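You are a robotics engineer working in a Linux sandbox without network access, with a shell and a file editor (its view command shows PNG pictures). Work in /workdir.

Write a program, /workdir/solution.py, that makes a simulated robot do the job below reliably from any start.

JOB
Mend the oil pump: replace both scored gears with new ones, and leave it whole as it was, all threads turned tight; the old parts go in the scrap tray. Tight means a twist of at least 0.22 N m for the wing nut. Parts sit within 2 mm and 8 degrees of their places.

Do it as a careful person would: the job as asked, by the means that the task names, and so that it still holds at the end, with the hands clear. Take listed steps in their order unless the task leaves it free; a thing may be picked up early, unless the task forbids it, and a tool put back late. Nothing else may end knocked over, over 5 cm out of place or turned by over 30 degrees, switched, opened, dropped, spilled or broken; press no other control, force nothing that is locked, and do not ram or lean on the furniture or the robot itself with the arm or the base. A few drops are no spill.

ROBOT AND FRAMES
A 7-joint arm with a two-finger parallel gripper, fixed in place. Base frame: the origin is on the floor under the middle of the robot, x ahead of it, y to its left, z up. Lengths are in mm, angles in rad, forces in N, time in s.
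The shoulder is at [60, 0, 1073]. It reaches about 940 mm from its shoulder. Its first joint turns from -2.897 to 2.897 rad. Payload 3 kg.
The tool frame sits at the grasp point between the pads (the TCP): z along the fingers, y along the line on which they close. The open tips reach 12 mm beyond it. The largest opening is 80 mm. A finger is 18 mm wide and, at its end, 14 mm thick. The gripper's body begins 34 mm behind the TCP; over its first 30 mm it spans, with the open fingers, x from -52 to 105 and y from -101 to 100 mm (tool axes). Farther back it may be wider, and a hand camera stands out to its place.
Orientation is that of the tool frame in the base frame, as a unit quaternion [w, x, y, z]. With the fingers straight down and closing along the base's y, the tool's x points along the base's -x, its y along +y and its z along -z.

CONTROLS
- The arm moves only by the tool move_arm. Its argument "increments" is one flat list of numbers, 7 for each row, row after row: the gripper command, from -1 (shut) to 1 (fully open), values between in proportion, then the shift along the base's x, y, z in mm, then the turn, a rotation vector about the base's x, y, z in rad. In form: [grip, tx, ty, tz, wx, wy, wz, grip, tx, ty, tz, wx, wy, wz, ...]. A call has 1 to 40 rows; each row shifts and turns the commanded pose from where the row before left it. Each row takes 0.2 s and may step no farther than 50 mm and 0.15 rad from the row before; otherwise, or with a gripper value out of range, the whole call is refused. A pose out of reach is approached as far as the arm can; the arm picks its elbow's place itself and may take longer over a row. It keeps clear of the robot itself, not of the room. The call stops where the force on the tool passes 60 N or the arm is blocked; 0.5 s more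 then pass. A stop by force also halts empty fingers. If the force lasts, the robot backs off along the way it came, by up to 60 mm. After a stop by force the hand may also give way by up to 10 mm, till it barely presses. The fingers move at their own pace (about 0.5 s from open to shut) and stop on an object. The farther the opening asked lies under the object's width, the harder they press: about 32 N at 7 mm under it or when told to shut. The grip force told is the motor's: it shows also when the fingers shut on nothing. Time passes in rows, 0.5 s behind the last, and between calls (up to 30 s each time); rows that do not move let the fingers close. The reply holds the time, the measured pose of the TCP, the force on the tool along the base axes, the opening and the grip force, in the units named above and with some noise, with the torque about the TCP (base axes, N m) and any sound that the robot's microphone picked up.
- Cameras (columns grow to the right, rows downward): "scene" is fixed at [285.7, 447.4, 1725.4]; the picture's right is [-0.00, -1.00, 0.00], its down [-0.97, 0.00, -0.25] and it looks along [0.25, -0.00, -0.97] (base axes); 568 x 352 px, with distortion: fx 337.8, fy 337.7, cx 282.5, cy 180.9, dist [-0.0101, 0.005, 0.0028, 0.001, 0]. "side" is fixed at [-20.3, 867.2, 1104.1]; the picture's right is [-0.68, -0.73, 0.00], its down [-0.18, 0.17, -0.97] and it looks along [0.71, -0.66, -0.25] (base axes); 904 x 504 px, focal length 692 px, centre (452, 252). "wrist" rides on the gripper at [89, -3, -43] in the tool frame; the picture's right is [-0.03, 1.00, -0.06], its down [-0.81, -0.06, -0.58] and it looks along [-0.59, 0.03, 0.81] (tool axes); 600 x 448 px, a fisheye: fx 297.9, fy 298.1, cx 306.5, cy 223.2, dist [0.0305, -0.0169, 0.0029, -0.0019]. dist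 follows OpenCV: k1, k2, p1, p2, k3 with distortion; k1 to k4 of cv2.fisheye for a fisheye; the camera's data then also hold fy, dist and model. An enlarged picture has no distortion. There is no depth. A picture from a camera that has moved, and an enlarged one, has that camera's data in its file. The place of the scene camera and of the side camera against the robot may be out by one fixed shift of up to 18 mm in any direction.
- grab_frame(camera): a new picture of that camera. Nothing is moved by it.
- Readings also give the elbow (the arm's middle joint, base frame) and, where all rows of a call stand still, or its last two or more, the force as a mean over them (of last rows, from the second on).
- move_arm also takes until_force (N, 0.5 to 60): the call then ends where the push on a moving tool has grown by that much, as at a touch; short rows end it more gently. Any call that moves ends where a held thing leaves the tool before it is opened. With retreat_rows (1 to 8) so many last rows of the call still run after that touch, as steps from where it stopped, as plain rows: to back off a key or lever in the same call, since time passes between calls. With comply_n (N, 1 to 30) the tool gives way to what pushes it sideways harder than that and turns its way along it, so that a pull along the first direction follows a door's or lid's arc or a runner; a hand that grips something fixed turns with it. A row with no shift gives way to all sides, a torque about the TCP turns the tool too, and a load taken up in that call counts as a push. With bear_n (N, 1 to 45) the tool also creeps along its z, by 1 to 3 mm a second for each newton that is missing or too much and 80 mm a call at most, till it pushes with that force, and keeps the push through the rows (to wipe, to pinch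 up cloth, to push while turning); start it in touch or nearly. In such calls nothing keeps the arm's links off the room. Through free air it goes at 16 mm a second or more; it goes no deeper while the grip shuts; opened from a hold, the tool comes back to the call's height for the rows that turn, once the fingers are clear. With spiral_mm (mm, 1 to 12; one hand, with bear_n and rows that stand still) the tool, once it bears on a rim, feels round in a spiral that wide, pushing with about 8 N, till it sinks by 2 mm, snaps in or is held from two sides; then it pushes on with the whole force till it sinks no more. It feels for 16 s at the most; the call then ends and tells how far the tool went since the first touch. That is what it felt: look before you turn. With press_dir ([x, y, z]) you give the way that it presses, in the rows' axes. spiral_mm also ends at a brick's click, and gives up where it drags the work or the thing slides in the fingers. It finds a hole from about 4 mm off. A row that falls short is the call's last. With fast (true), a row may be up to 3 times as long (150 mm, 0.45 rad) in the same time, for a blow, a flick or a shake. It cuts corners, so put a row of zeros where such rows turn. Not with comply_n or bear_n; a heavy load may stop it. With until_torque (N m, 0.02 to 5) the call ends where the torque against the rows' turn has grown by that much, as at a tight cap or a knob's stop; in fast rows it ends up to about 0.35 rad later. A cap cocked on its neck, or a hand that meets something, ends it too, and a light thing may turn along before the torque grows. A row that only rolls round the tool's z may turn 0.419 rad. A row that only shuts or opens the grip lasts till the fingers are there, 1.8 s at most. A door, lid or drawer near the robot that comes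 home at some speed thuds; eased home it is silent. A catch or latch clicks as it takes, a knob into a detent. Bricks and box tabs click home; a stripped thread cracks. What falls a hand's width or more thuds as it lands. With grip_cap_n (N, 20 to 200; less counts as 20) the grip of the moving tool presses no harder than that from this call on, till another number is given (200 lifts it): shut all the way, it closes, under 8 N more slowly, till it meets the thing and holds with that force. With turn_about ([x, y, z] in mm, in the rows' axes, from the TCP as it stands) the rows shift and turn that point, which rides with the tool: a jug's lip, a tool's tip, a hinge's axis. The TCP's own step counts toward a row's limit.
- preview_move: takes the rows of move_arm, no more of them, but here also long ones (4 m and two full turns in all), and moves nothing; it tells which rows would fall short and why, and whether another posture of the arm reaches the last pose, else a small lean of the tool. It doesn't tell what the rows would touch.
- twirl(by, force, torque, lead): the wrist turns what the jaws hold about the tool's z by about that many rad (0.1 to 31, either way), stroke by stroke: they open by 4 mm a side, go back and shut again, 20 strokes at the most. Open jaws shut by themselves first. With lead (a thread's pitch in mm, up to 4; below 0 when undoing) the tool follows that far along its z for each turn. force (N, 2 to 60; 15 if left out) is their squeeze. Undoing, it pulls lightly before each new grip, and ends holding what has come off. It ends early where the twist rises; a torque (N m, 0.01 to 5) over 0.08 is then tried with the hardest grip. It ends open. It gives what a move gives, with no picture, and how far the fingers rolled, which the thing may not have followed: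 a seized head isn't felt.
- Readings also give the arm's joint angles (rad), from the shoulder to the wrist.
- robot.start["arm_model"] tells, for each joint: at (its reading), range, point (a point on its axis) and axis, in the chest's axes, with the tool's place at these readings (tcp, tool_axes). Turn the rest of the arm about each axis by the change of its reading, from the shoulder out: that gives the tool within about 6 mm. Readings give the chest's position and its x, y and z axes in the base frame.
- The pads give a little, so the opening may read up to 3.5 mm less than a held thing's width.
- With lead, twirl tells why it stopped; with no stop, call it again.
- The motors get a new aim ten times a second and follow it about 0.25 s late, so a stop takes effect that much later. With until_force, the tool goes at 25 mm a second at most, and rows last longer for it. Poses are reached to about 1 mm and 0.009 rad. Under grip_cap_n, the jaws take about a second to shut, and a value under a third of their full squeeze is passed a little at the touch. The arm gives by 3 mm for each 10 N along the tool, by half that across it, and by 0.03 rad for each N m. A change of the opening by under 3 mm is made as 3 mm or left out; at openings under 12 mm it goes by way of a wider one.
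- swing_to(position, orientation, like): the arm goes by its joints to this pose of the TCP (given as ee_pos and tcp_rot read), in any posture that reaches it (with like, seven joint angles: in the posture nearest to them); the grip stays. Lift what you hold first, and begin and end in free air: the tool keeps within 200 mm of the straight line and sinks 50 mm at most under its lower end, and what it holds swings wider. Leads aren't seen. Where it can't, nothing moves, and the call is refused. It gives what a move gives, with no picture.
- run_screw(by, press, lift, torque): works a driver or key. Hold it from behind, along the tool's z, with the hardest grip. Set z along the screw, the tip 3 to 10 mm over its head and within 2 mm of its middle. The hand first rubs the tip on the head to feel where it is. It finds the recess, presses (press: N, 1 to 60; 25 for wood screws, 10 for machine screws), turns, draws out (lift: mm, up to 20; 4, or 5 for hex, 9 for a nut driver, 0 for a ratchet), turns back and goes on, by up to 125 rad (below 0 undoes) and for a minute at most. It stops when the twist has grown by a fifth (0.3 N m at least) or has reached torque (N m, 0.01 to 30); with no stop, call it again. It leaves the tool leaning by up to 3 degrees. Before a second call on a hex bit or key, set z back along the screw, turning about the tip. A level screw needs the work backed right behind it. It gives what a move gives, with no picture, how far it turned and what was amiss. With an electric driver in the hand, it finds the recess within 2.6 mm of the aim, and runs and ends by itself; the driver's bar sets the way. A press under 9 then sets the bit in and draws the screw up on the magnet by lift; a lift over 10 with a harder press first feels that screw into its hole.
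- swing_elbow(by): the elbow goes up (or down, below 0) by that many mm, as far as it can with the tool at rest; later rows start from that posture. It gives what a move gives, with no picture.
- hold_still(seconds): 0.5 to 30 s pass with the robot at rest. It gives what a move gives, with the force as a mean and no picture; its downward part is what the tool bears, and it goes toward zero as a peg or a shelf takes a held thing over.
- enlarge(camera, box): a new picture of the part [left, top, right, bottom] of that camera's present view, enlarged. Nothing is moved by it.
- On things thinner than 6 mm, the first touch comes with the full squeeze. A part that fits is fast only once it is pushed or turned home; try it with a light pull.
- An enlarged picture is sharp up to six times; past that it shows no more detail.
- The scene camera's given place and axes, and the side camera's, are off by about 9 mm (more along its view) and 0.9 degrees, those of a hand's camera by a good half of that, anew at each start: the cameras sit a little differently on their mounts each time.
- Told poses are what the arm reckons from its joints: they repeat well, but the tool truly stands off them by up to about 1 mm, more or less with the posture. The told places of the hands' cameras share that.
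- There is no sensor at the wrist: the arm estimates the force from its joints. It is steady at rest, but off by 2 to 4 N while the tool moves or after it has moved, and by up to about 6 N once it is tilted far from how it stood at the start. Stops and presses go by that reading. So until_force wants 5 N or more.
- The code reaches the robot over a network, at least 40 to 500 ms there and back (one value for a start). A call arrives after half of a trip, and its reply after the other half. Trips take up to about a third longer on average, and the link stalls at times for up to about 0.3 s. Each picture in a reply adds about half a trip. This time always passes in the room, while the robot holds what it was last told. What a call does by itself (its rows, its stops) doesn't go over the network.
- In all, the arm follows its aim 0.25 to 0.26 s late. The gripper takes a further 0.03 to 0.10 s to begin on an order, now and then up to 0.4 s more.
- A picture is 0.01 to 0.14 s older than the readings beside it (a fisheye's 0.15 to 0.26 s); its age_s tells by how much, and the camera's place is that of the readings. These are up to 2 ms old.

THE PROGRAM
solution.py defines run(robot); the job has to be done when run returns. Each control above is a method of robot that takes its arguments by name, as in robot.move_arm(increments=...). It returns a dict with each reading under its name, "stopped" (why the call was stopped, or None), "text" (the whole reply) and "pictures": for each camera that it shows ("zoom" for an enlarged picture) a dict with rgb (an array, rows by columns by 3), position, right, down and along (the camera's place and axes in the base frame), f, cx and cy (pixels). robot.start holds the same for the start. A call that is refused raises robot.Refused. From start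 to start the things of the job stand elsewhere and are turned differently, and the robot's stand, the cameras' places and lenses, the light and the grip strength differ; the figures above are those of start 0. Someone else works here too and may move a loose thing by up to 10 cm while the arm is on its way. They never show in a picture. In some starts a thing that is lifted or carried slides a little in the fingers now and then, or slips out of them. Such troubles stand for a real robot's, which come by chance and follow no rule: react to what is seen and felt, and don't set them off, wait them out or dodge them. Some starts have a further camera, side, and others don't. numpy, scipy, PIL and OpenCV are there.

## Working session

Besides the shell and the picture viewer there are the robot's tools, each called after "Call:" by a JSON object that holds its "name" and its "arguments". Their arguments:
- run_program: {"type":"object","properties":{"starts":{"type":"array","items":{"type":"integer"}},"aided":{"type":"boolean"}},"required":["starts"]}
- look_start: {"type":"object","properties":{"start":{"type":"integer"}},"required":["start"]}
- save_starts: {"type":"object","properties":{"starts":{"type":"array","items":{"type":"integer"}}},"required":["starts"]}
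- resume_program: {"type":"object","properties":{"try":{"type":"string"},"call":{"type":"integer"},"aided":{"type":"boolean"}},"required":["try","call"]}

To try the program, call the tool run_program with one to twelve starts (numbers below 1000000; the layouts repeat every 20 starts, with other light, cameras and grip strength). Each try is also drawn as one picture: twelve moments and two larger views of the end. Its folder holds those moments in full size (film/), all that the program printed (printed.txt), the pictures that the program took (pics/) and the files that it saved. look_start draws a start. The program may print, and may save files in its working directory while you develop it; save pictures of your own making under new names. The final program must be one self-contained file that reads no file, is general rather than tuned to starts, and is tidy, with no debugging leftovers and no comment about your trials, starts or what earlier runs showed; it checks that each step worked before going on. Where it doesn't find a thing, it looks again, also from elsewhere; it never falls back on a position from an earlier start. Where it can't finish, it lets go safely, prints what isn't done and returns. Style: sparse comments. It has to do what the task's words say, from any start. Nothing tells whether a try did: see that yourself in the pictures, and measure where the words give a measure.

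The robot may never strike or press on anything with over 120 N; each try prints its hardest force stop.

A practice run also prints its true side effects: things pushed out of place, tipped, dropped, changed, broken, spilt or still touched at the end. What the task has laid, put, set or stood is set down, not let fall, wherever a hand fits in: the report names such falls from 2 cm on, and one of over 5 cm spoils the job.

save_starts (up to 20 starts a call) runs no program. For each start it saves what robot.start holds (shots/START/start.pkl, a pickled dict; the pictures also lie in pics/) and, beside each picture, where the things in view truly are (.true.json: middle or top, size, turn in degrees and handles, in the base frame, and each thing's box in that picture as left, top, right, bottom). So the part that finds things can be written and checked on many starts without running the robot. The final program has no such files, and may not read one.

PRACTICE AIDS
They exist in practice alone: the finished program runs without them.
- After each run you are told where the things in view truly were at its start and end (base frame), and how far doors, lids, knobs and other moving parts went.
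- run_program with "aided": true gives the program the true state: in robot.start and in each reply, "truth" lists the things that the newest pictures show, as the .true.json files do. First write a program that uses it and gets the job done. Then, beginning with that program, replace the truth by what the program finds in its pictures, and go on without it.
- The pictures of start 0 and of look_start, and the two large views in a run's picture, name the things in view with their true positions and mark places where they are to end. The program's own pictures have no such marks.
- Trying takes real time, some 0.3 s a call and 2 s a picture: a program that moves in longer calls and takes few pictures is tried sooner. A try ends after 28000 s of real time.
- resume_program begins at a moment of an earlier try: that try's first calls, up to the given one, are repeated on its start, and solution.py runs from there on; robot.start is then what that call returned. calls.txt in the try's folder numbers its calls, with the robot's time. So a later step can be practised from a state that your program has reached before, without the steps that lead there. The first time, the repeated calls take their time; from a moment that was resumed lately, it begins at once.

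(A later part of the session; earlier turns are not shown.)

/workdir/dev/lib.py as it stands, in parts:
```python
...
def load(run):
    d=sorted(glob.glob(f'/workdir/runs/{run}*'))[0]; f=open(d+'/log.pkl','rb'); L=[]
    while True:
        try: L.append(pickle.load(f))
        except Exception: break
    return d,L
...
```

```bash
cd /workdir && cat src/p8_job.py
```

```text
# ---------------------------------------------------------------- wing nuts

TIGHT = 0.22
TWIST_AIM = 2.5 * TIGHT
SHORTEST_THREAD = 4.0


class Threads:
    """Turns wing nuts by half turns, holding them by the hub and rising clear of the cover in between."""

    def __init__(self, hand):
        self.hand, self.arm, self.pilot = hand, hand.arm, hand.pilot

    def take(self, nut, way):
        """Grips the nut with the wrist wound back for a stroke that way; returns the stroke's angle."""
        arm, grasp = self.arm, nut.kind.grasps[0]
        end = bearing(nut.seat[:3, 3]) + EASY_ROLL + way * PI / 2
        angle = way * (0.6 + (way * (end - heading(nut.pose[:3, 0])) - 0.6) % PI)
        nut.pose = pose((*nut.seat[:2, 3], nut.pose[2, 3]), (end - angle) * UP)
        tool = nut.pose @ grasp.frame
        if np.linalg.norm(arm.aim[:3, 3] - tool[:3, 3]) > 30:
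            self.pilot.travel(backed(tool, APPROACH))
            arm.opening = grasp.opening
        self.hand.reach_in(tool, 0.8)
        if abs(arm.grip(0) - grasp.width) > 3:
            self.let_go(nut)
            raise Mishap("the fingers did not close on a wing nut's hub")
        return angle

    def stroke(self, nut, angle, step, **options):
        arm, before = self.arm, self.arm.tool
        count = int(abs(angle) / step) + 1
        done = arm.send([arm.row(PITCH * angle / (2 * PI) / count * UP, angle / count * UP)] * count, **options)
        turned = angle if done else roll_of(arm.tool) - roll_of(before)
        nut.pose = raised(nut.pose, PITCH * turned / (2 * PI)) @ spin(turned)
        return done

    def let_go(self, nut):
        self.arm.opening = nut.kind.grasps[0].opening
        self.arm.send([self.arm.row(), self.arm.row(11 * UP), self.arm.row(11 * UP)])

    def comes_off(self):
        """A light pull on the gripped nut."""
        arm, before = self.arm, self.arm.tool
        arm.shift(5 * UP, pace=2.6)
        if arm.tool[2, 3] - before[2, 3] > 1.3:
            return True
        arm.shift(-5 * UP)
        return False

    def undo(self, nut):
        """Unscrews the nut and lifts it off its stud."""
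        if nut.over_seat() > SHORTEST_THREAD:
            # A nut that only rests on the start of the thread jams if it is turned outward.
            for _ in range(2):
                self.stroke(nut, self.take(nut, -1), 0.4)
                self.let_go(nut)
        while nut.over_seat() < 17:
            if not self.stroke(nut, self.take(nut, 1), 0.4):
                self.let_go(nut)
                raise Mishap("the hand was stopped while it turned a wing nut")
            dbg("undo", nut.over_seat())
            if nut.over_seat() > SHORTEST_THREAD and self.comes_off():
                return self.hand.hold(nut, nut.kind.grasps[0], 16)
            self.let_go(nut)
        raise Mishap("a wing nut does not come off")

    def tighten(self, nut):
        """Runs the nut down and turns it on, bit by bit, till the twist is well over what counts as tight."""
        arm, idle = self.arm, [0.0]
        while nut.over_seat() > -2.5:
            angle = self.take(nut, -1)
            if len(idle) == 1:
                arm.shift(-1.2 * UP)
            idle.append(arm.twist)
            end = roll_of(arm.tool) + angle
            free = self.stroke(nut, angle, 0.15 if nut.over_seat() < 1.3 * PITCH else 0.4, until_torque=0.45)
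            dbg("tighten", nut.over_seat(), free, arm.twist)
            twists = [0, 0]
            while not free and roll_of(arm.tool) > end - 0.4:
                if not self.stroke(nut, -0.1, 0.06):
                    break
                twists.append(arm.twist - np.mean(idle))
                if np.mean(twists[-3:]) > TWIST_AIM:
                    dbg("twist", np.mean(twists[-3:]), np.mean(idle))
                    return self.let_go(nut)
            self.let_go(nut)
        raise Mishap("a wing nut does not get tight")


# ---------------------------------------------------------------- the job

SEATED = 3.0


class Job:
    """Each step first looks at its part and returns True if all is as it should be; else it acts."""

    def __init__(self, robot):
        self.robot, self.arm, self.pilot = robot, Arm(robot), None
        self.tight = set()
        self.todo = ([("find the pump", self.find_pump), ("find the new gears", self.find_gears)]
                     + [(f"take off wing nut {i + 1}", self.take_off_nut, i) for i in range(3)]
                     + [("take off the cover", self.take_off_cover)]
                     + [(f"put scored gear {i + 1} in the scrap tray", self.scrap_gear, i) for i in range(2)]
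                     + [(f"fit new gear {i + 1}", self.fit_gear, i) for i in range(2)]
                     + [("put the cover back", self.fit_cover)]
                     + [(f"fit and tighten wing nut {i + 1}", self.fit_nut, i) for i in range(3)]
                     + [(f"see that scored gear {i + 1} is still in the tray", self.scrap_gear, i) for i in range(2)])

    def find_pump(self):
        pump, size = Survey(self.arm).run()
        dbg("RESULT", pump[:3, 3], np.degrees(heading(pump[:3, 0])), size)
        self.size = size
        self.bench = Bench(self.arm, pump, size)
        self.pilot = Pilot(self.arm, self.bench)
        self.finder = Finder(self.pilot)
        self.hand = Hand(self.finder)
        self.threads = Threads(self.hand)

        def seat(x, y, z, angle=0.0):
            return pump @ pose(size * np.array([x, y, z]), angle * UP)

        nut, gear = nut_kind(size), gear_kind(size)
        studs = [seat(*stud, FACE + LID) for stud in STUDS]
        bores = [seat(*bore, GEAR_FOOT, i * TOOTH / 2) for i, bore in enumerate(BORES)]
        self.cover = Part("cover", cover_kind(size), seat(0, 0, FACE), seat(0, 0, FACE))
        self.nuts = [Part("wing nut", nut, place, place) for place in studs]
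        self.old = [Part("scored gear", gear, place, place, brown=True) for place in bores]
        self.new = [Part("new gear", gear, None, place, brown=False) for place in bores]
        self.bench.parts = [self.cover] + self.nuts + self.old + self.new
        return True

    def find_gears(self):
        self.pilot.scan()
        for gear in self.new:
            if gear.pose is None:
                self.finder.hunt(gear, self.bench.pump[:3, 3])
        return True

    def is_aside(self, part):
        return apart(part.middle, self.bench.pump[:3, 3]) > 130 and tilt_of(part.pose) < 0.2

    def take_off_nut(self, index):
        nut = self.nuts[index]
        self.finder.locate(nut)
        if self.is_aside(nut):
            return True
        if nut.over_seat() < 14:
            self.threads.undo(nut)
        else:
            self.hand.pick_up(nut, 10)
        self.hand.park()
        return False

    def take_off_cover(self):
        self.finder.locate(self.cover)
        if self.is_aside(self.cover):
            return True
        self.hand.pick_up(self.cover, 32)
        self.hand.park()
        return False

    def scrap_gear(self, index):
        gear = self.old[index]
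        if gear.over_seat() > SEATED:
            self.finder.find_tray()
        self.finder.locate(gear)
        if self.bench.depth_in_tray(gear.middle) > 20 and gear.middle[2] < self.bench.level + 45:
            return True
        self.hand.pick_up(gear, 40)
        self.finder.find_tray()
        self.hand.set_down(self.bench.tray_spots(gear), 45)
        return False

    def fit_gear(self, index):
        gear, mate = self.new[index], self.new[1 - index]
        self.finder.locate(gear)
        if gear.over_seat() < SEATED:
            return True
        mesh = heading(mate.seat[:3, 0]) - heading(mate.pose[:3, 0]) if mate.over_seat() < SEATED else 0.0
        self.hand.pick_up(gear, 10)
        self.hand.insert(gear.seat @ spin(mesh), (FACE - GEAR_FOOT) * self.size, 2.5)
        return False

    def fit_cover(self):
        cover = self.cover
        self.finder.locate(cover)
        if cover.over_seat() < SEATED:
            return True
        self.hand.pick_up(cover, 10)
        self.hand.insert(cover.seat, (GEAR_FOOT + GEAR_LENGTH - FACE) * self.size, 2.5)
        return False

    def fit_nut(self, index):
        nut = self.nuts[index]
        self.finder.locate(nut)
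        stud = (STUD_TOP - FACE - LID) * self.size
        if nut in self.tight:
            if nut.over_seat() < SEATED:
                return True
            self.tight.remove(nut)
            self.threads.undo(nut)
        elif nut.over_seat() < stud - 3:
            self.threads.tighten(nut)
            self.tight.add(nut)
            return False
        else:
            self.hand.pick_up(nut, 10)
        self.hand.insert(raised(nut.seat, stud / 2), stud / 2, stud / 2 - 4)
        return False

    def work(self):
        while self.todo:
            _, step, *arguments = self.todo[0]
            dbg("STEP", self.todo[0][0], checkpoint(self))
            self.attempt(step, arguments)
            self.todo.pop(0)

    def attempt(self, step, arguments):
        mishaps = []
        for _ in range(14):
            try:
                if self.pilot and self.pilot.held:
                    self.hand.park()
                self.arm.raise_elbow()
                if step(*arguments):
                    return
            except Exception as mishap:
                dbg("MISHAP", mishap, "" if isinstance(mishap, Mishap) else "CRASH " + _tb.format_exc())
                print(f"Setback: {mishap}.")
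                mishaps.append(str(mishap))
                if mishaps.count(str(mishap)) > 3:
                    break
        raise Trouble(mishaps[-1] if mishaps else "it does not come out right")

    def withdraw(self):
        """Sets down what is still held and lifts the hand clear."""
        arm = self.arm
        if self.pilot is None:
            return
        if self.pilot.held:
            try:
                self.hand.park()
            except (Trouble, self.robot.Refused):
                arm.shift((self.bench.level + FINGER_TIP - arm.tool[2, 3]) * UP, pace=3, until_force=8)
                arm.grip(arm.width + 10)
        arm.shift(max(self.bench.level + 220 - arm.tool[2, 3], 0) * UP, pace=20)


def run(robot):
    job = Job(robot)
    try:
        job.work()
        print("The pump is mended.")
    except Trouble as trouble:
        print(f"Stopped: {trouble}. Not done: " + "; ".join(name for name, *_ in job.todo) + ".")
    job.withdraw()
```

```bash
cd /workdir && cmp solution.py runs/029_start412/solution.py && echo same; grep -nE "open\(|np\.load|pickle|imread|imwrite|truth|dbg|\.save" solution.py; echo ---; grep -nE "#" solution.py | cut -c1-170; echo ---; grep -niE "\b(start [0-9]|trial|earlier run|debug|todo)\b" solution.py; echo ---; grep -n "print(" solution.py; head -20 solution.py
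```

```text
same
---
25:# ---------------------------------------------------------------- frames
100:# ---------------------------------------------------------------- shapes
235:# The parts at their nominal size, in mm. The pump's frame stands on the bench under its middle.
343:    # Upside down, it is taken slantwise by an ear and stood on its far edge, from where it tips right side up.
401:# ---------------------------------------------------------------- pictures
590:# ---------------------------------------------------------------- the arm
778:# ---------------------------------------------------------------- finding the pump
958:# ---------------------------------------------------------------- the bench
1140:# ---------------------------------------------------------------- moving about
1218:# ---------------------------------------------------------------- finding the parts
1417:# ---------------------------------------------------------------- picking and placing
1563:# ---------------------------------------------------------------- wing nuts
1616:            # A nut that only rests on the start of the thread jams if it is turned outward.
1650:# ---------------------------------------------------------------- the job
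---
1661:        self.todo = ([("find the pump", self.find_pump), ("find the new gears", self.find_gears)]
1772:        while self.todo:
1773:            _, step, *arguments = self.todo[0]
1775:            self.todo.pop(0)
1813:        print(f"Stopped: {trouble}. Not done: " + "; ".join(name for name, *_ in job.todo) + ".")
---
1787:                print(f"Setback: {mishap}.")
1811:        print("The pump is mended.")
1813:        print(f"Stopped: {trouble}. Not done: " + "; ".join(name for name, *_ in job.todo) + ".")
"""Mend the oil pump: swap both scored gears for the new ones and close it again."""
import copy
import itertools
from collections import namedtuple

import cv2
import numpy as np
from scipy.optimize import least_squares
from scipy.spatial.transform import Rotation
from scipy.stats import siegelslopes

PI = np.pi
UP = np.array([0.0, 0.0, 1.0])
FINGERS_DOWN = np.diag([-1.0, 1.0, -1.0])


class Trouble(Exception):
    """A step that cannot be done."""
```

```bash
cd /workdir && python - <<'E'
from PIL import Image
import glob
ds=sorted(glob.glob('runs/029_*'))
W,H=640,200
sheet=Image.new('RGB',(W*2,H*6))
for i,d in enumerate(ds):
    im=Image.open(d+'/film.png').crop((0,600,1280,1000)).resize((W,H),Image.LANCZOS)
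    sheet.paste(im,((i%2)*W,(i//2)*H))
sheet.save('v/ends029.png')
E
```

```text
(no output)
```

View /workdir/v/ends029.png

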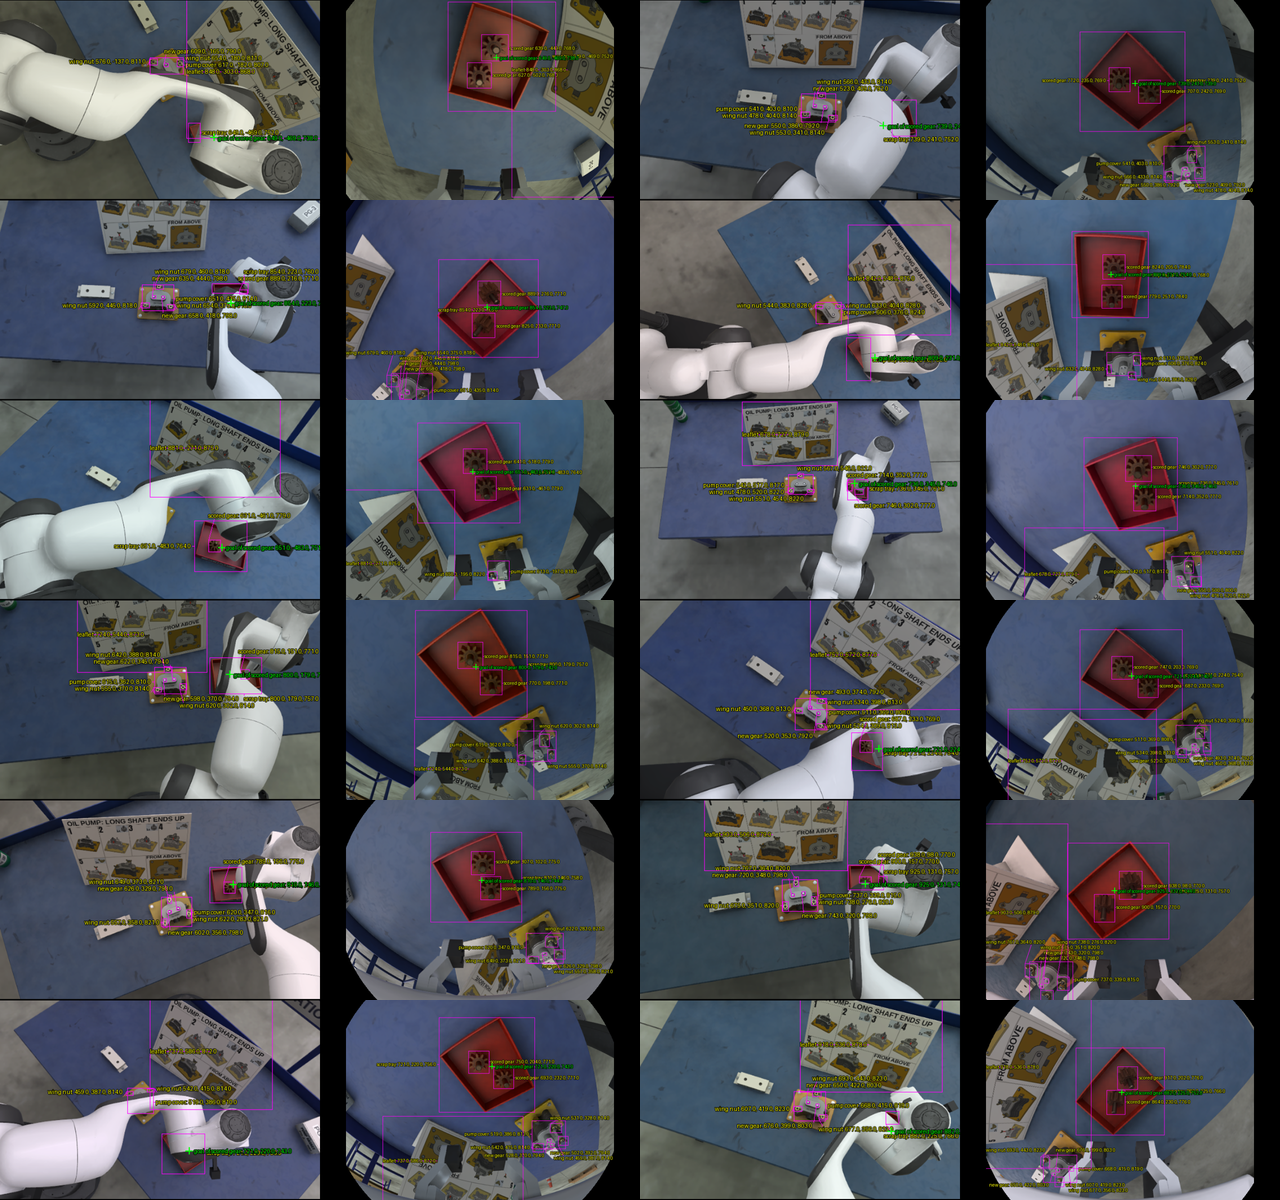

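```bash
cd /workdir && grep -n "def tray_spots" -A32 solution.py; grep -n "def set_down" -A42 solution.py
```

```text
1118:    def tray_spots(self, part):
1119-        depth = self.depth_in_tray(self.world)
1120-        space = distance_inside((self.heights(part) <= TRAY_FLOOR) & (depth > 0)) * CELL
1121-        merit = 500 + 4 * np.minimum(space, 42) - depth - 0.2 * np.linalg.norm(self.world - SHOULDER, axis=-1)
1122-        return [self.world[cell] + TRAY_FLOOR * UP for cell in peaks(merit * (space > 26) * ~self.shunned, 12, 6)]
1123-
1124-    def odd_spots(self, part):
1125-        """Points where something small stands out from the bench, the plainest first."""
1126-        radius = part.shape.radius
1127-        layers = self.strangeness(min(radius / 2, 20))
1128-        large = grown(opened(layers.min(0) > 0.5, min(0.55 * radius, 20)), 5) & grown(self.clutter, 16)
1129-        known = self.stamped(np.zeros_like(self.fixed), self.housing, self.pump)
1130-        for other in self.parts:
1131-            if other is not part and other.pose is not None:
1132-                self.stamped(known, other.shape, other.pose)
1133-        known = (grown(known, 10) > 0) | (self.leaflet > 0) | (self.depth_in_tray(self.world) > -25)
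1134-        open_top = self.top & ~known & (large == 0) & (self.distances(SHOULDER) < 1000)
1135-        merit = np.min([cv2.GaussianBlur(np.maximum(layer - 0.2, 0) * open_top, (0, 0), 0.4 * radius / CELL)
1136-                        for layer in layers], 0)
1137-        return [self.world[cell] + 12 * UP for cell in peaks(merit * open_top - 0.01, 45, 6)]
1138-
1139-
1140-# ---------------------------------------------------------------- moving about
1141-
1142-APPROACH = 32.0
1143-Option = namedtuple("Option", "cost tool opening choice")
1144-
1145-
1146-def effort(tool, most_lean=1.1):
1147-    """How awkward a pose is for the arm; infinite if it is out of the question."""
1148-    lean, roll = PI - tilt_of(tool), roll_of(tool)
1149-    if lean > most_lean or stretch(tool) > 0.99 or not ROLL_RANGE[0] < roll < ROLL_RANGE[1]:
1150-        return np.inf
1523:    def set_down(self, spots, height=18):
1524-        place = self.carry(lambda: self.laying(spots), height)
1525-        tool = place @ inv(self.pilot.in_hand)
1526-        self.arm.move(raised(tool, height))
1527-        if self.touch_down(tool) > 5:
1528-            self.arm.shift(height * UP)
1529-            self.bench.avoid(place[:3, 3])
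1530-            raise Mishap(f"the {self.pilot.held.name} met something on its way down")
1531-        self.release()
1532-
1533-    def park(self):
1534-        part = self.pilot.held
1535-        self.set_down(self.bench.free_spots(part, part.shape.radius / 2 + 55, part.middle))
1536-
1537-    def insert(self, seat, entry, slack):
1538-        """Lowers the held part into its seat from entry mm above it; parks it if the grip does not suit."""
1539-        arm, pilot, part = self.arm, self.pilot, self.pilot.held
1540-
1541-        def plan():
1542-            options = [Option(0, twin @ inv(pilot.in_hand), arm.width + 10, twin) for twin in seats]
1543-            best = pilot.choose(options, part, most_lean=0.55)
1544-            return best and best.choice
1545-
1546-        seats = [seat @ spin(angle) for angle in np.arange(0, 2 * PI - 0.01, part.kind.seat_period)]
1547-        seat = self.carry(plan, entry + 16)
1548-        if seat is None:
1549-            return self.park()
1550-        for x, y, around in FEELS:
1551-            tool = pose((x, y, 0)) @ seat @ spin(around / part.shape.radius) @ inv(pilot.in_hand)
1552-            arm.settle(raised(tool, min(entry + 4, part.pose[2, 3] - seat[2, 3])))
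1553-            short = self.touch_down(tool, 16)
1554-            if short < slack:
1555-                return self.release()
1556-            arm.shift(5 * UP, pace=5, rest=2)
1557-            if not self.finder.check_in_hand():
1558-                break
1559-        arm.move(raised(tool, entry + 16), pace=5)
1560-        raise Mishap(f"the {part.name} does not go into its place")
1561-
1562-
1563-# ---------------------------------------------------------------- wing nuts
1564-
1565-TIGHT = 0.22
```

```bash
cd /workdir && grep -n "def laying" -A24 solution.py; grep -n "def gear_kind" -A32 solution.py; python - <<'E'
from PIL import Image
sheet=Image.new('RGB',(1260,420))
for i,s in enumerate((414,421,423)):
    im=Image.open(f'runs/029_start{s}/film.png').crop((850,650,1090,890)).resize((420,420),Image.LANCZOS)
    sheet.paste(im,(i*420,0))
sheet.save('v/a.png')
E
```

```text
1488:    def laying(self, spots):
1489-        """The best way to lay the held part on one of the spots: as upright as can be, and easy to take again."""
1490-        bench, part, to_tool = self.bench, self.pilot.held, inv(self.pilot.in_hand)
1491-        heights = grown(bench.heights(part), 8)
1492-        rests = [(2 * tilt_of(rest), rest) for rest in part.kind.rests + part.kind.leanings] + [(7, self.as_taken)]
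1493-        options = []
1494-        for cost, rest in rests:
1495-            twins = [twin for twin in (part.twins(rest) if cost else [rest]) if abs((twin @ to_tool)[2, 1]) < 0.45]
1496-            again = min(part.kind.grasps, key=lambda grasp: grasp.cost + 99 * (
1497-                bench.clearance(0 * heights, pose(bench.pump[:3, 3]) @ rest @ grasp.frame, grasp.opening) < 0.5))
1498-            for (rank, spot), angle in itertools.product(enumerate(spots), np.arange(24) * PI / 12):
1499-                site = pose(spot, angle * UP)
1500-                later = site @ rest @ again.frame
1501-                handy = effort(later) < np.inf and bench.clearance(heights, later, again.opening) > 0
1502-                options += [Option(cost + 0.1 * rank + (0.5 * effort(later) if handy else 2), site @ twin @ to_tool,
1503-                                   self.arm.width + 10, site @ twin) for twin in twins]
1504-        best = self.pilot.choose(options, part)
1505-        if best is None:
1506-            raise Mishap(f"there is no room to set the {part.name} down")
1507-        return best.choice
1508-
1509-    def carry(self, plan, height):
1510-        """Brings the held part over the place that plan gives, planning anew if it slides on the way."""
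1511-        pilot, part = self.pilot, self.pilot.held
1512-        for _ in range(3):
329:def gear_kind(size):
330-    shape, turns = gear_shape().resized(size), range(0, 360, 18)
331-    face, shaft = GEAR_FACE * size, 2 * SHAFT_RADIUS * size
332-    grasps = (grasp_family(face + 14.5, PAD_SPOTS[:1], turns, [0], shaft, 0)
333-              + grasp_family(face + 17, PAD_SPOTS[:1], turns, [25, 40, 55, 70], shaft, 0)
334-              + grasp_family(24 * size, PAD_SPOTS[:2], turns, [60, 75, 90, 105, 120], 2 * TIP_RADIUS * size, 0.8))
335-    return Kind(shape, TOOTH, TOOTH, rest_poses(shape, [(0, 0), (41, 18), (90, 18), (119, 18)]), [], grasps, 1.2)
336-
337-
338-def cover_kind(size):
339-    shape, (length, boss) = cover_shape().resized(size), 2 * size * np.array(BOSS_HALF)
340-    grasps = (grasp_family(LID * size + 14.5, PAD_SPOTS[:1], [0, 180], [0], boss, 0)
341-              + grasp_family(LID * size + 17, PAD_SPOTS[:1], [0, 180], [25], boss, 0)
342-              + grasp_family(LID * size + 15, PAD_SPOTS[:1], [90, 270], [0], length, 2))
343-    # Upside down, it is taken slantwise by an ear and stood on its far edge, from where it tips right side up.
344-    ears = [size * np.r_[stud, LID / 2] for stud in STUDS]
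345-    grasps += [grasp._replace(frame=pose(ear, heading(ear) * UP) @ grasp.frame)
346-               for grasp in grasp_family(0, EAR_SPOTS, [0, 180], [123, 130], 2 * EAR_RADIUS * size, 0)
347-               for ear in ears if grasp.frame[0, 2] < 0]
348-    rests = rest_poses(shape, [(0, 0), (151, 90), (180, 0)])
349-    leanings = rest_poses(shape, [(tilt, 180 - np.degrees(heading(ear))) for tilt in (61, 68) for ear in ears])
350-    return Kind(shape, 2 * PI, 2 * PI, rests, leanings, grasps, 2.0, ears)
351-
352-
353-def nut_kind(size):
354-    shape, hub, span = nut_shape().resized(size), 2 * HUB_RADIUS * size - 1, WING_SPAN * size
355-    grasps = (grasp_family(15, PAD_SPOTS[:1], [0, 180], [0], hub, 0)
356-              + grasp_family(15, PAD_SPOTS[:1], [-28, 28, 152, 208], [0], hub, 0.6)
357-              + grasp_family(14.5 * size, PAD_SPOTS, [90, 270], range(0, 140, 15), span, 1.2)
358-              + grasp_family(11.5 * size, PAD_SPOTS, [90, 270], range(75, 140, 15), span, 1.4)
359-              + grasp_family(14.5 * size, PAD_SPOTS, [66, 114, 246, 294], range(45, 125, 15), span, 1.5))
360-    rests = rest_poses(shape, [(0, 0), (90, 90), (90, 66), (90, 114), (121, 90)])
361-    leanings = rest_poses(shape, [*itertools.product((15, 30), (66, 90, 114)), (97, 90)])
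```

View /workdir/v/a.png

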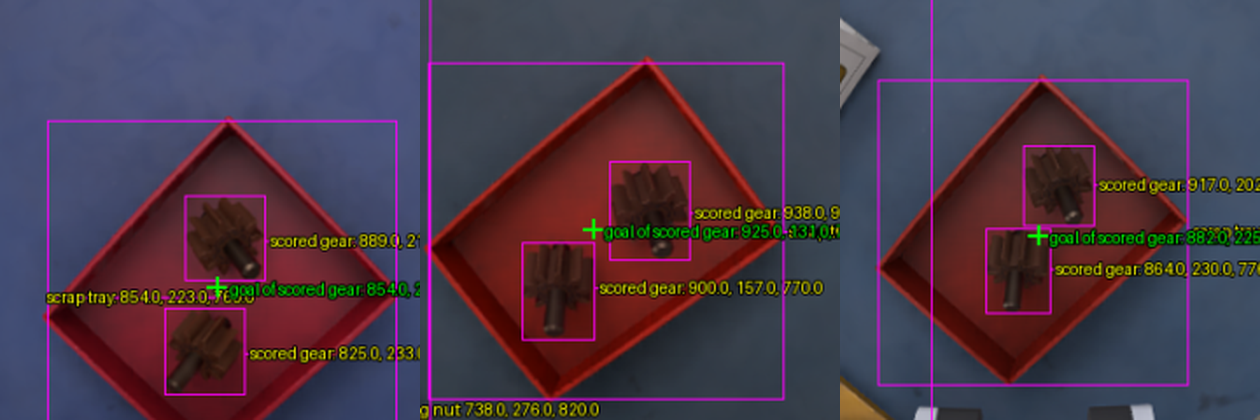

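Call:
{"name": "run_program", "arguments": {"starts": [424,425,426,427,428,429,430,431]}}

```text
start 424: the program ran to its end; ended at 1670 s after 953 calls; force stops 0; side effects: none; picture: runs/030_start424/film.png
truly, at the start (base frame, mm): new gear middle [495.0, 639.0, 777.0], turned 158.0 degrees; new gear middle [417.0, 400.0, 777.0], turned 155.0 degrees; pump cover middle [574.0, 394.0, 820.0], turned -44.0 degrees; wing nut middle [514.0, 399.0, 826.0], turned -29.0 degrees; wing nut middle [582.0, 334.0, 825.0], turned -176.0 degrees; wing nut middle [601.0, 421.0, 826.0], turned 82.0 degrees; scored gear middle [557.0, 401.0, 804.0], turned -44.0 degrees; scored gear middle [582.0, 377.0, 804.0], turned -26.0 degrees; scrap tray top [770.0, 206.0, 752.0], turned -29.0 degrees
truly, at the end (base frame, mm): new gear middle [582.0, 377.0, 804.0], turned -169.0 degrees; new gear middle [558.0, 401.0, 804.0], turned 136.0 degrees; pump cover middle [575.0, 394.0, 820.0], turned -44.0 degrees; wing nut middle [514.0, 399.0, 824.0], turned -120.0 degrees; wing nut middle [582.0, 334.0, 824.0], turned -111.0 degrees; wing nut middle [601.0, 421.0, 824.0], turned -110.0 degrees; scored gear middle [735.0, 211.0, 781.0], turned -111.0 degrees; scored gear middle [791.0, 180.0, 781.0], turned -36.0 degrees; scrap tray top [770.0, 206.0, 752.0], turned -29.0 degrees; scrap tray middle [770.0, 206.0, 764.0], turned -29.0 degrees
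The pump is mended.

start 425: the program ran to its end; ended at 1471 s after 891 calls; force stops 0; side effects: none; picture: runs/030_start425/film.png
truly, at the start (base frame, mm): new gear middle [570.0, 699.0, 765.0], turned -76.0 degrees; new gear middle [383.0, 717.0, 765.0], turned 12.0 degrees; pump cover middle [631.0, 479.0, 809.0], turned -43.0 degrees; wing nut middle [570.0, 484.0, 813.0], turned -43.0 degrees; wing nut middle [639.0, 419.0, 813.0], turned -43.0 degrees; wing nut middle [657.0, 507.0, 813.0], turned -43.0 degrees; scored gear middle [613.0, 486.0, 792.0], turned -43.0 degrees; scored gear middle [639.0, 462.0, 792.0], turned -25.0 degrees; scrap tray top [826.0, 321.0, 740.0], turned -54.0 degrees
truly, at the end (base frame, mm): new gear middle [639.0, 462.0, 792.0], turned -25.0 degrees; new gear middle [614.0, 486.0, 792.0], turned -7.0 degrees; pump cover middle [631.0, 479.0, 809.0], turned -43.0 degrees; wing nut middle [570.0, 484.0, 813.0], turned -29.0 degrees; wing nut middle [639.0, 419.0, 813.0], turned 28.0 degrees; wing nut middle [657.0, 507.0, 813.0], turned -31.0 degrees; scored gear middle [799.0, 334.0, 765.0], turned -104.0 degrees; scored gear middle [832.0, 281.0, 765.0], turned -60.0 degrees; scrap tray top [826.0, 321.0, 740.0], turned -54.0 degrees; scrap tray middle [826.0, 321.0, 755.0], turned -54.0 degrees
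The pump is mended.

start 426: the program ran to its end; ended at 1519 s after 1002 calls; force stops 0; side effects: none; picture: runs/030_start426/film.png
truly, at the start (base frame, mm): new gear middle [459.0, 216.0, 770.0], turned 66.0 degrees; new gear middle [415.0, 483.0, 770.0], turned 88.0 degrees; pump cover middle [517.0, 353.0, 815.0], turned -47.0 degrees; wing nut middle [455.0, 361.0, 821.0], turned 141.0 degrees; wing nut middle [522.0, 289.0, 821.0], turned 42.0 degrees; wing nut middle [546.0, 380.0, 822.0], turned -130.0 degrees; scored gear middle [500.0, 361.0, 798.0], turned -47.0 degrees; scored gear middle [525.0, 335.0, 798.0], turned -29.0 degrees; scrap tray top [731.0, 147.0, 744.0], turned -53.0 degrees; scrap tray middle [731.0, 147.0, 757.0], turned -53.0 degrees
truly, at the end (base frame, mm): new gear middle [500.0, 361.0, 798.0], turned 62.0 degrees; new gear middle [525.0, 335.0, 798.0], turned 116.0 degrees; pump cover middle [518.0, 353.0, 815.0], turned -47.0 degrees; wing nut middle [455.0, 361.0, 820.0], turned -54.0 degrees; wing nut middle [522.0, 289.0, 820.0], turned -57.0 degrees; wing nut middle [546.0, 380.0, 820.0], turned -53.0 degrees; scored gear middle [699.0, 164.0, 774.0], turned -96.0 degrees; scored gear middle [738.0, 111.0, 774.0], turned -66.0 degrees; scrap tray top [731.0, 147.0, 744.0], turned -53.0 degrees; scrap tray middle [731.0, 147.0, 757.0], turned -53.0 degrees
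Setback: the wing nut slipped out of the fingers.
The pump is mended.

start 427: the program ran to its end; ended at 1438 s after 878 calls; force stops 0; side effects: none; picture: runs/030_start427/film.png
truly, at the start (base frame, mm): new gear middle [508.0, 272.0, 764.0], turned -67.0 degrees; new gear middle [606.0, 482.0, 764.0], turned -134.0 degrees; pump cover middle [602.0, 363.0, 809.0], turned -41.0 degrees; wing nut middle [539.0, 366.0, 813.0], turned -41.0 degrees; wing nut middle [613.0, 301.0, 815.0], turned 166.0 degrees; wing nut middle [628.0, 392.0, 814.0], turned 122.0 degrees; scrap tray top [823.0, 196.0, 737.0], turned -49.0 degrees
truly, at the end (base frame, mm): new gear middle [611.0, 345.0, 791.0], turned -22.0 degrees; new gear middle [584.0, 369.0, 791.0], turned -151.0 degrees; pump cover middle [602.0, 363.0, 809.0], turned -41.0 degrees; wing nut middle [539.0, 366.0, 813.0], turned -83.0 degrees; wing nut middle [613.0, 301.0, 813.0], turned -90.0 degrees; wing nut middle [628.0, 392.0, 813.0], turned -85.0 degrees; scored gear middle [798.0, 209.0, 768.0], turned -21.0 degrees; scored gear middle [819.0, 161.0, 768.0], turned -36.0 degrees; scrap tray top [823.0, 196.0, 737.0], turned -49.0 degrees; scrap tray middle [823.0, 196.0, 750.0], turned -49.0 degrees
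The pump is mended.

start 428: the program ran to its end; ended at 1580 s after 1044 calls; force stops 0; side effects: none; picture: runs/030_start428/film.png
truly, at the start (base frame, mm): new gear middle [310.0, 771.0, 766.0], turned -110.0 degrees; new gear middle [392.0, 413.0, 766.0], turned 56.0 degrees; pump cover middle [527.0, 418.0, 810.0], turned -43.0 degrees; wing nut middle [465.0, 422.0, 815.0], turned -43.0 degrees; wing nut middle [536.0, 356.0, 817.0], turned -11.0 degrees; wing nut middle [554.0, 446.0, 816.0], turned 17.0 degrees; scrap tray top [733.0, 239.0, 739.0], turned -60.0 degrees
truly, at the end (base frame, mm): new gear middle [510.0, 425.0, 793.0], turned -43.0 degrees; new gear middle [536.0, 401.0, 793.0], turned 84.0 degrees; pump cover middle [528.0, 418.0, 810.0], turned -43.0 degrees; wing nut middle [465.0, 422.0, 815.0], turned -28.0 degrees; wing nut middle [536.0, 356.0, 815.0], turned -38.0 degrees; wing nut middle [554.0, 446.0, 815.0], turned -39.0 degrees; scored gear middle [716.0, 253.0, 770.0], turned -96.0 degrees; scored gear middle [758.0, 216.0, 770.0], turned -51.0 degrees; scrap tray top [733.0, 239.0, 739.0], turned -60.0 degrees; scrap tray middle [733.0, 239.0, 752.0], turned -60.0 degrees
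Setback: the new gear slipped out of the fingers.
Setback: the new gear slipped out of the fingers.
The pump is mended.

start 429: the program ran to its end; ended at 1745 s after 1058 calls; force stops 0; side effects: none; picture: runs/030_start429/film.png
truly, at the start (base frame, mm): new gear middle [411.0, 650.0, 762.0], turned 175.0 degrees; new gear middle [568.0, 492.0, 762.0], turned 22.0 degrees; pump cover middle [519.0, 356.0, 805.0], turned -49.0 degrees; wing nut middle [459.0, 367.0, 809.0], turned -49.0 degrees; wing nut middle [521.0, 296.0, 812.0], turned 56.0 degrees; wing nut middle [547.0, 381.0, 809.0], turned -49.0 degrees; scored gear middle [502.0, 365.0, 788.0], turned -49.0 degrees; scored gear middle [525.0, 339.0, 788.0], turned -31.0 degrees; scrap tray top [729.0, 183.0, 737.0], turned -45.0 degrees
truly, at the end (base frame, mm): new gear middle [503.0, 364.0, 788.0], turned 131.0 degrees; new gear middle [525.0, 339.0, 788.0], turned -103.0 degrees; pump cover middle [519.0, 356.0, 805.0], turned -49.0 degrees; wing nut middle [459.0, 367.0, 809.0], turned -39.0 degrees; wing nut middle [521.0, 296.0, 809.0], turned -49.0 degrees; wing nut middle [547.0, 381.0, 809.0], turned -49.0 degrees; scored gear middle [701.0, 200.0, 766.0], turned -111.0 degrees; scored gear middle [748.0, 153.0, 766.0], turned -51.0 degrees; scrap tray top [729.0, 183.0, 737.0], turned -45.0 degrees; scrap tray middle [729.0, 183.0, 751.0], turned -45.0 degrees; leaflet middle [710.0, 595.0, 874.0], turned -52.0 degrees
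Setback: the new gear is no longer where it was.
Setback: the new gear slipped out of the fingers.
The pump is mended.

start 430: the program ran to its end; ended at 1611 s after 984 calls; force stops 0; side effects: none; picture: runs/030_start430/film.png
truly, at the start (base frame, mm): new gear middle [294.0, 465.0, 762.0], turned -37.0 degrees; new gear middle [339.0, 374.0, 762.0], turned 142.0 degrees; pump cover middle [507.0, 390.0, 807.0], turned -40.0 degrees; wing nut middle [443.0, 392.0, 814.0], turned 83.0 degrees; wing nut middle [519.0, 328.0, 813.0], turned -46.0 degrees; wing nut middle [533.0, 421.0, 814.0], turned -179.0 degrees; scored gear middle [489.0, 397.0, 790.0], turned -40.0 degrees; scored gear middle [516.0, 373.0, 790.0], turned -22.0 degrees; scrap tray top [745.0, 220.0, 735.0], turned -38.0 degrees
truly, at the end (base frame, mm): new gear middle [489.0, 397.0, 790.0], turned -77.0 degrees; new gear middle [517.0, 373.0, 790.0], turned 158.0 degrees; pump cover middle [508.0, 390.0, 807.0], turned -40.0 degrees; wing nut middle [443.0, 392.0, 812.0], turned -47.0 degrees; wing nut middle [519.0, 328.0, 812.0], turned 20.0 degrees; wing nut middle [533.0, 421.0, 812.0], turned -47.0 degrees; scored gear middle [714.0, 233.0, 766.0], turned -81.0 degrees; scored gear middle [765.0, 193.0, 766.0], turned -30.0 degrees; scrap tray top [745.0, 220.0, 735.0], turned -38.0 degrees; scrap tray middle [745.0, 220.0, 748.0], turned -38.0 degrees
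Setback: the wing nut slipped out of the fingers.
Setback: the wing nut slipped out of the fingers.
The pump is mended.

start 431: the program ran to its end; ended at 1574 s after 831 calls; force stops 0; side effects: none; picture: runs/030_start431/film.png
truly, at the start (base frame, mm): new gear middle [521.0, 225.0, 778.0], turned -171.0 degrees; new gear middle [690.0, 555.0, 778.0], turned 21.0 degrees; pump cover middle [667.0, 259.0, 821.0], turned -52.0 degrees; wing nut middle [608.0, 272.0, 827.0], turned -143.0 degrees; wing nut middle [667.0, 198.0, 827.0], turned -157.0 degrees; wing nut middle [697.0, 282.0, 828.0], turned 108.0 degrees; scored gear middle [651.0, 268.0, 805.0], turned -52.0 degrees; scored gear middle [673.0, 241.0, 805.0], turned -34.0 degrees; scrap tray top [856.0, 47.0, 753.0], turned -34.0 degrees
truly, at the end (base frame, mm): new gear middle [673.0, 241.0, 805.0], turned 111.0 degrees; new gear middle [651.0, 268.0, 805.0], turned 19.0 degrees; pump cover middle [667.0, 259.0, 821.0], turned -52.0 degrees; wing nut middle [608.0, 272.0, 826.0], turned -173.0 degrees; wing nut middle [667.0, 198.0, 826.0], turned 178.0 degrees; wing nut middle [697.0, 282.0, 826.0], turned -178.0 degrees; scored gear middle [819.0, 56.0, 782.0], turned -127.0 degrees; scored gear middle [873.0, 20.0, 778.0], turned -96.0 degrees; scrap tray top [857.0, 47.0, 753.0], turned -34.0 degrees; scrap tray middle [857.0, 47.0, 766.0], turned -34.0 degrees; leaflet middle [904.0, 355.0, 888.0], turned -61.0 degrees
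Setback: the scored gear slipped out of the fingers.
The pump is mended.
```

```bash
cd /workdir; grep -n "^PITCH\|PITCH =" solution.py; sed -n '/^# -* the arm/,/^# -* finding the pump/p' solution.py | head -175; tail -1 runs/030_start425/calls.txt runs/030_start430/calls.txt runs/029_start417/calls.txt
```

```text
245:PITCH = 1.25
# ---------------------------------------------------------------- the arm

SHOULDER = np.array([60.0, 0.0, 1073.0])
EASY_ROLL = 0.6
ROLL_RANGE = (-1.85, 3.4)
ELBOW_UP = (-0.2, 0.0, 2.25, 0.0, 1.1, 0.0)


def hand_pose(position, yaw, lean=(0, 0, 0)):
    """The tool's pose with the fingers down, turned by yaw and then leant by a rotation vector."""
    return pose(position, turn(lean) @ turn(yaw * UP) @ FINGERS_DOWN)


def bearing(position):
    return heading(position[:2] - SHOULDER[:2])


def yaw_and_lean(tool):
    """The inverse of hand_pose, with the yaw unwrapped to the range of the last joint."""
    lean = swing(-UP, tool[:3, 2])
    yaw = heading((turn(-lean) @ tool[:3, :3] @ FINGERS_DOWN)[:, 0])
    middle = bearing(tool[:3, 3]) + np.mean(ROLL_RANGE)
    return middle + wrap(yaw - middle), lean


def roll_of(tool):
    return yaw_and_lean(tool)[0] - bearing(tool[:3, 3])


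def stretch(tool):
    """The distance from the shoulder to the wrist, as a share of the most it can be."""
    arm = apply(inv(tool), SHOULDER) + (0, 0, 207)
    return np.hypot(np.hypot(arm[0], arm[1]) - 88, arm[2]) / 719


def between(start, end, pace):
    """Poses from start to end in steps that the arm accepts: round the shoulder, never through the wrist's stop."""
    first, last = (np.r_[(apart(tool[:3, 3], SHOULDER), bearing(tool[:3, 3]), tool[2, 3], *yaw_and_lean(tool))]
                   for tool in (start, end))
    out, around, up, yaw, *lean = last - first
    length, tip = np.linalg.norm([out, around * max(first[0], last[0]), up]), np.linalg.norm(lean)
    count = int(max(length / pace, (abs(yaw) + tip) / (0.4 if length < 3 and tip < 1e-4 else 0.14))) + 1
    return [hand_pose((*(SHOULDER + out * level(around))[:2], up), yaw, lean)
            for out, around, up, yaw, *lean in np.linspace(first, last, count + 1)[1:]]


class Arm:
    def __init__(self, robot):
        self.robot = robot
        self.read(robot.start)
        self.aim = self.tool.copy()
        self.opening = self.width
        self.lens = robot.start["pictures"].get("wrist") or self.picture("wrist")
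        self.mount = inv(self.tool) @ View(self.lens).frame
        self.mount_error = np.eye(4)
        self.finger = finger_shape()

    def read(self, reply):
        w, x, y, z = reply["tcp_rot"]
        self.tool = pose(reply["ee_pos"], Rotation.from_quat([x, y, z, w]).as_matrix())
        self.width = float(reply["width"])
        self.joints = reply["joint angles"]
        self.twist = float(reply["wrist_torque"][2])

    def row(self, shift=(0, 0, 0), rotation=(0, 0, 0)):
        return [float(v) for v in (np.clip(self.opening / 40 - 1, -1, 1), *shift, *rotation)]

    def rows_between(self, start, end, pace):
        steps = [start] + between(start, end, pace)
        return [self.row(b[:3, 3] - a[:3, 3], rotvec(b[:3, :3] @ a[:3, :3].T)) for a, b in zip(steps, steps[1:])]

    def send(self, rows, **options):
        """Runs the rows and tells whether all of them were done."""
        for first in range(0, len(rows), 40):
            batch = rows[first:first + 40]
            reply = self.robot.move_arm(increments=sum(batch, []), **options)
            self.read(reply)
            if reply["stopped"] or "out of reach" in reply["text"]:
                way = unit(np.sum(batch, 0)[1:4])
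                if "on the row's line" in reply["text"]:
                    self.aim = pose(way * (way @ (self.tool - self.aim)[:3, 3])) @ self.aim
                else:
                    self.aim = self.tool.copy()
                return False
            for row in batch:
                self.aim = pose(self.aim[:3, 3] + row[1:4], turn(row[4:]) @ self.aim[:3, :3])
        return True

    def move(self, target, pace=35, rest=0, **options):
        return self.send(self.rows_between(self.aim, target, pace) + [self.row()] * rest, **options)

    def shift(self, vector, **options):
        return self.move(pose(vector) @ self.aim, **options)

    def settle(self, target, within=0.3):
        """Goes to a pose in free air and takes out what the joints' friction leaves over."""
        return self.move(target, pace=12) and self.correct(target, within)

    def correct(self, target, within):
        for _ in range(6):
            miss = target[:3, 3] - self.tool[:3, 3]
            skew = rotvec(target[:3, :3] @ self.tool[:3, :3].T)
            if np.linalg.norm(miss) > 10 or np.linalg.norm(skew) > 0.1:
                self.aim = self.tool.copy()
                return False
            if np.hypot(*miss[:2]) < within and abs(miss[2]) < 2 * within and np.linalg.norm(skew) < 0.025 * within:
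                break
            if not self.send([self.row(0.65 * miss, 0.65 * skew)]):
                return False
            self.aim = target.copy()
        return True

    def grip(self, opening):
        self.opening = opening
        self.send([self.row()] * 2)
        return self.width

    def raise_elbow(self):
        """Keeps the arm in the posture that the hand camera is calibrated in."""
        if abs(self.joints[2]) > 0.4:
            self.read(self.robot.swing_elbow(by=300))
            self.aim = self.tool.copy()
        if abs(self.joints[2]) > 1.2:
            self.shift((SHOULDER[2] + 30 - self.aim[2, 3]) * UP)
            ahead = bearing(self.aim[:3, 3])
            home = hand_pose(SHOULDER + 480 * level(ahead) + 30 * UP, ahead)
            orientation = np.roll(Rotation.from_matrix(home[:3, :3]).as_quat(), 1)
            self.read(self.robot.swing_to(position=home[:3, 3].tolist(), orientation=orientation.tolist(),
                                          like=[float(ahead), *ELBOW_UP]))
            self.aim = self.tool.copy()

    def reaches(self, *targets):
        rows, last = [], self.aim
        for target in targets:
            steps = between(last, target, 50)
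            for step in steps[:-1][5::6] + [target]:
                rows.append(self.row(step[:3, 3] - last[:3, 3], rotvec(step[:3, :3] @ last[:3, :3].T)))
                last = step
        try:
            return "would fall short" not in self.robot.preview_move(increments=sum(rows, []))
        except self.robot.Refused:
            return False

    def picture(self, camera):
        return self.robot.grab_frame(camera=camera)["pictures"][camera]

    def camera(self, tool=None):
        return (self.tool if tool is None else tool) @ self.mount_error @ self.mount

    def fisheye(self, points, tool=None):
        """Where the hand camera shows these points."""
        seen = apply(inv(self.camera(tool)), points)
        radius = np.hypot(seen[..., 0], seen[..., 1]) + 1e-9
        angle = np.minimum(np.arctan2(radius, seen[..., 2]), 1.4)
        bent = angle * np.polyval([*self.lens["dist"][3::-1], 1], angle ** 2)
        lens = self.lens
        return seen[..., :2] * (bent / radius)[..., None] * (lens["f"], lens["fy"]) + (lens["cx"], lens["cy"])

    def look(self, point, radius):
        """An enlarged picture of what lies within radius of the point."""
        half = self.lens["f"] * np.arctan(radius / np.linalg.norm(point - self.camera()[:3, 3]))
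        view = View(enlarged(self.robot, "wrist", self.lens, self.fisheye(point), max(half, 48)),
                    self.tool, self.width)
        view.told = view.frame
        view.frame = self.tool @ self.mount_error @ inv(self.tool) @ view.told
        return view

    def fingers(self, view):
        """The fingers as screens in a view."""
        if view.tool is None:
            return []
        hand = inv(view.frame) @ view.tool
        return [(self.finger, hand @ spin(side) @ pose((0, view.opening / 2, 0))) for side in (0, PI)]

    def viewpoint(self, point, distance, yaw, lean=(0, 0, 0), slant=0.6):tail: option used in invalid context -- 1
```

```bash
cd /workdir && ls shots/0 shots/0/pics; python -c "
import json,glob
f=glob.glob('shots/0/pics/*scene*.true.json')[0]
print(json.dumps(json.load(open(f)))[:900])"
```

```text
shots/0:
pics
start.pkl

shots/0/pics:
000_scene.json
000_scene.png
000_scene.true.json
000_side.json
000_side.png
000_side.true.json
000_wrist.json
000_wrist.png
000_wrist.true.json
{"time_s": 0.0, "things": [{"name": "new gear", "centre": [400.0, 470.0, 771.0], "size": [42.0, 40.0, 62.0], "yaw": 60.0, "tilt": 0, "foot_top_z": [740.0, 801.0], "box": [267, 220, 281, 236]}, {"name": "new gear", "centre": [560.0, 467.0, 760.0], "size": [42.0, 40.0, 62.0], "yaw": -137.0, "tilt": 90, "foot_top_z": [731.0, 789.0], "box": [265, 167, 283, 184]}, {"name": "pump cover", "centre": [619.0, 347.0, 816.0], "size": [123.0, 103.0, 25.0], "yaw": -49.0, "tilt": 0, "foot_top_z": [803.0, 828.0], "box": [301, 136, 341, 175]}, {"name": "wing nut", "centre": [557.0, 358.0, 821.0], "size": [32.0, 15.0, 20.0], "yaw": -49.0, "tilt": 0, "foot_top_z": [810.0, 831.0], "box": [309, 165, 317, 173]}, {"name": "wing nut", "centre": [622.0, 283.0, 821.0], "size": [32.0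, 15.0, 20.0], "yaw": 151.0, "tilt": 0, "foot_top_z": [811.0, 831.0], "box": [335, 142, 341, 152]}, {"name": "wing nut", "centre": [6
```

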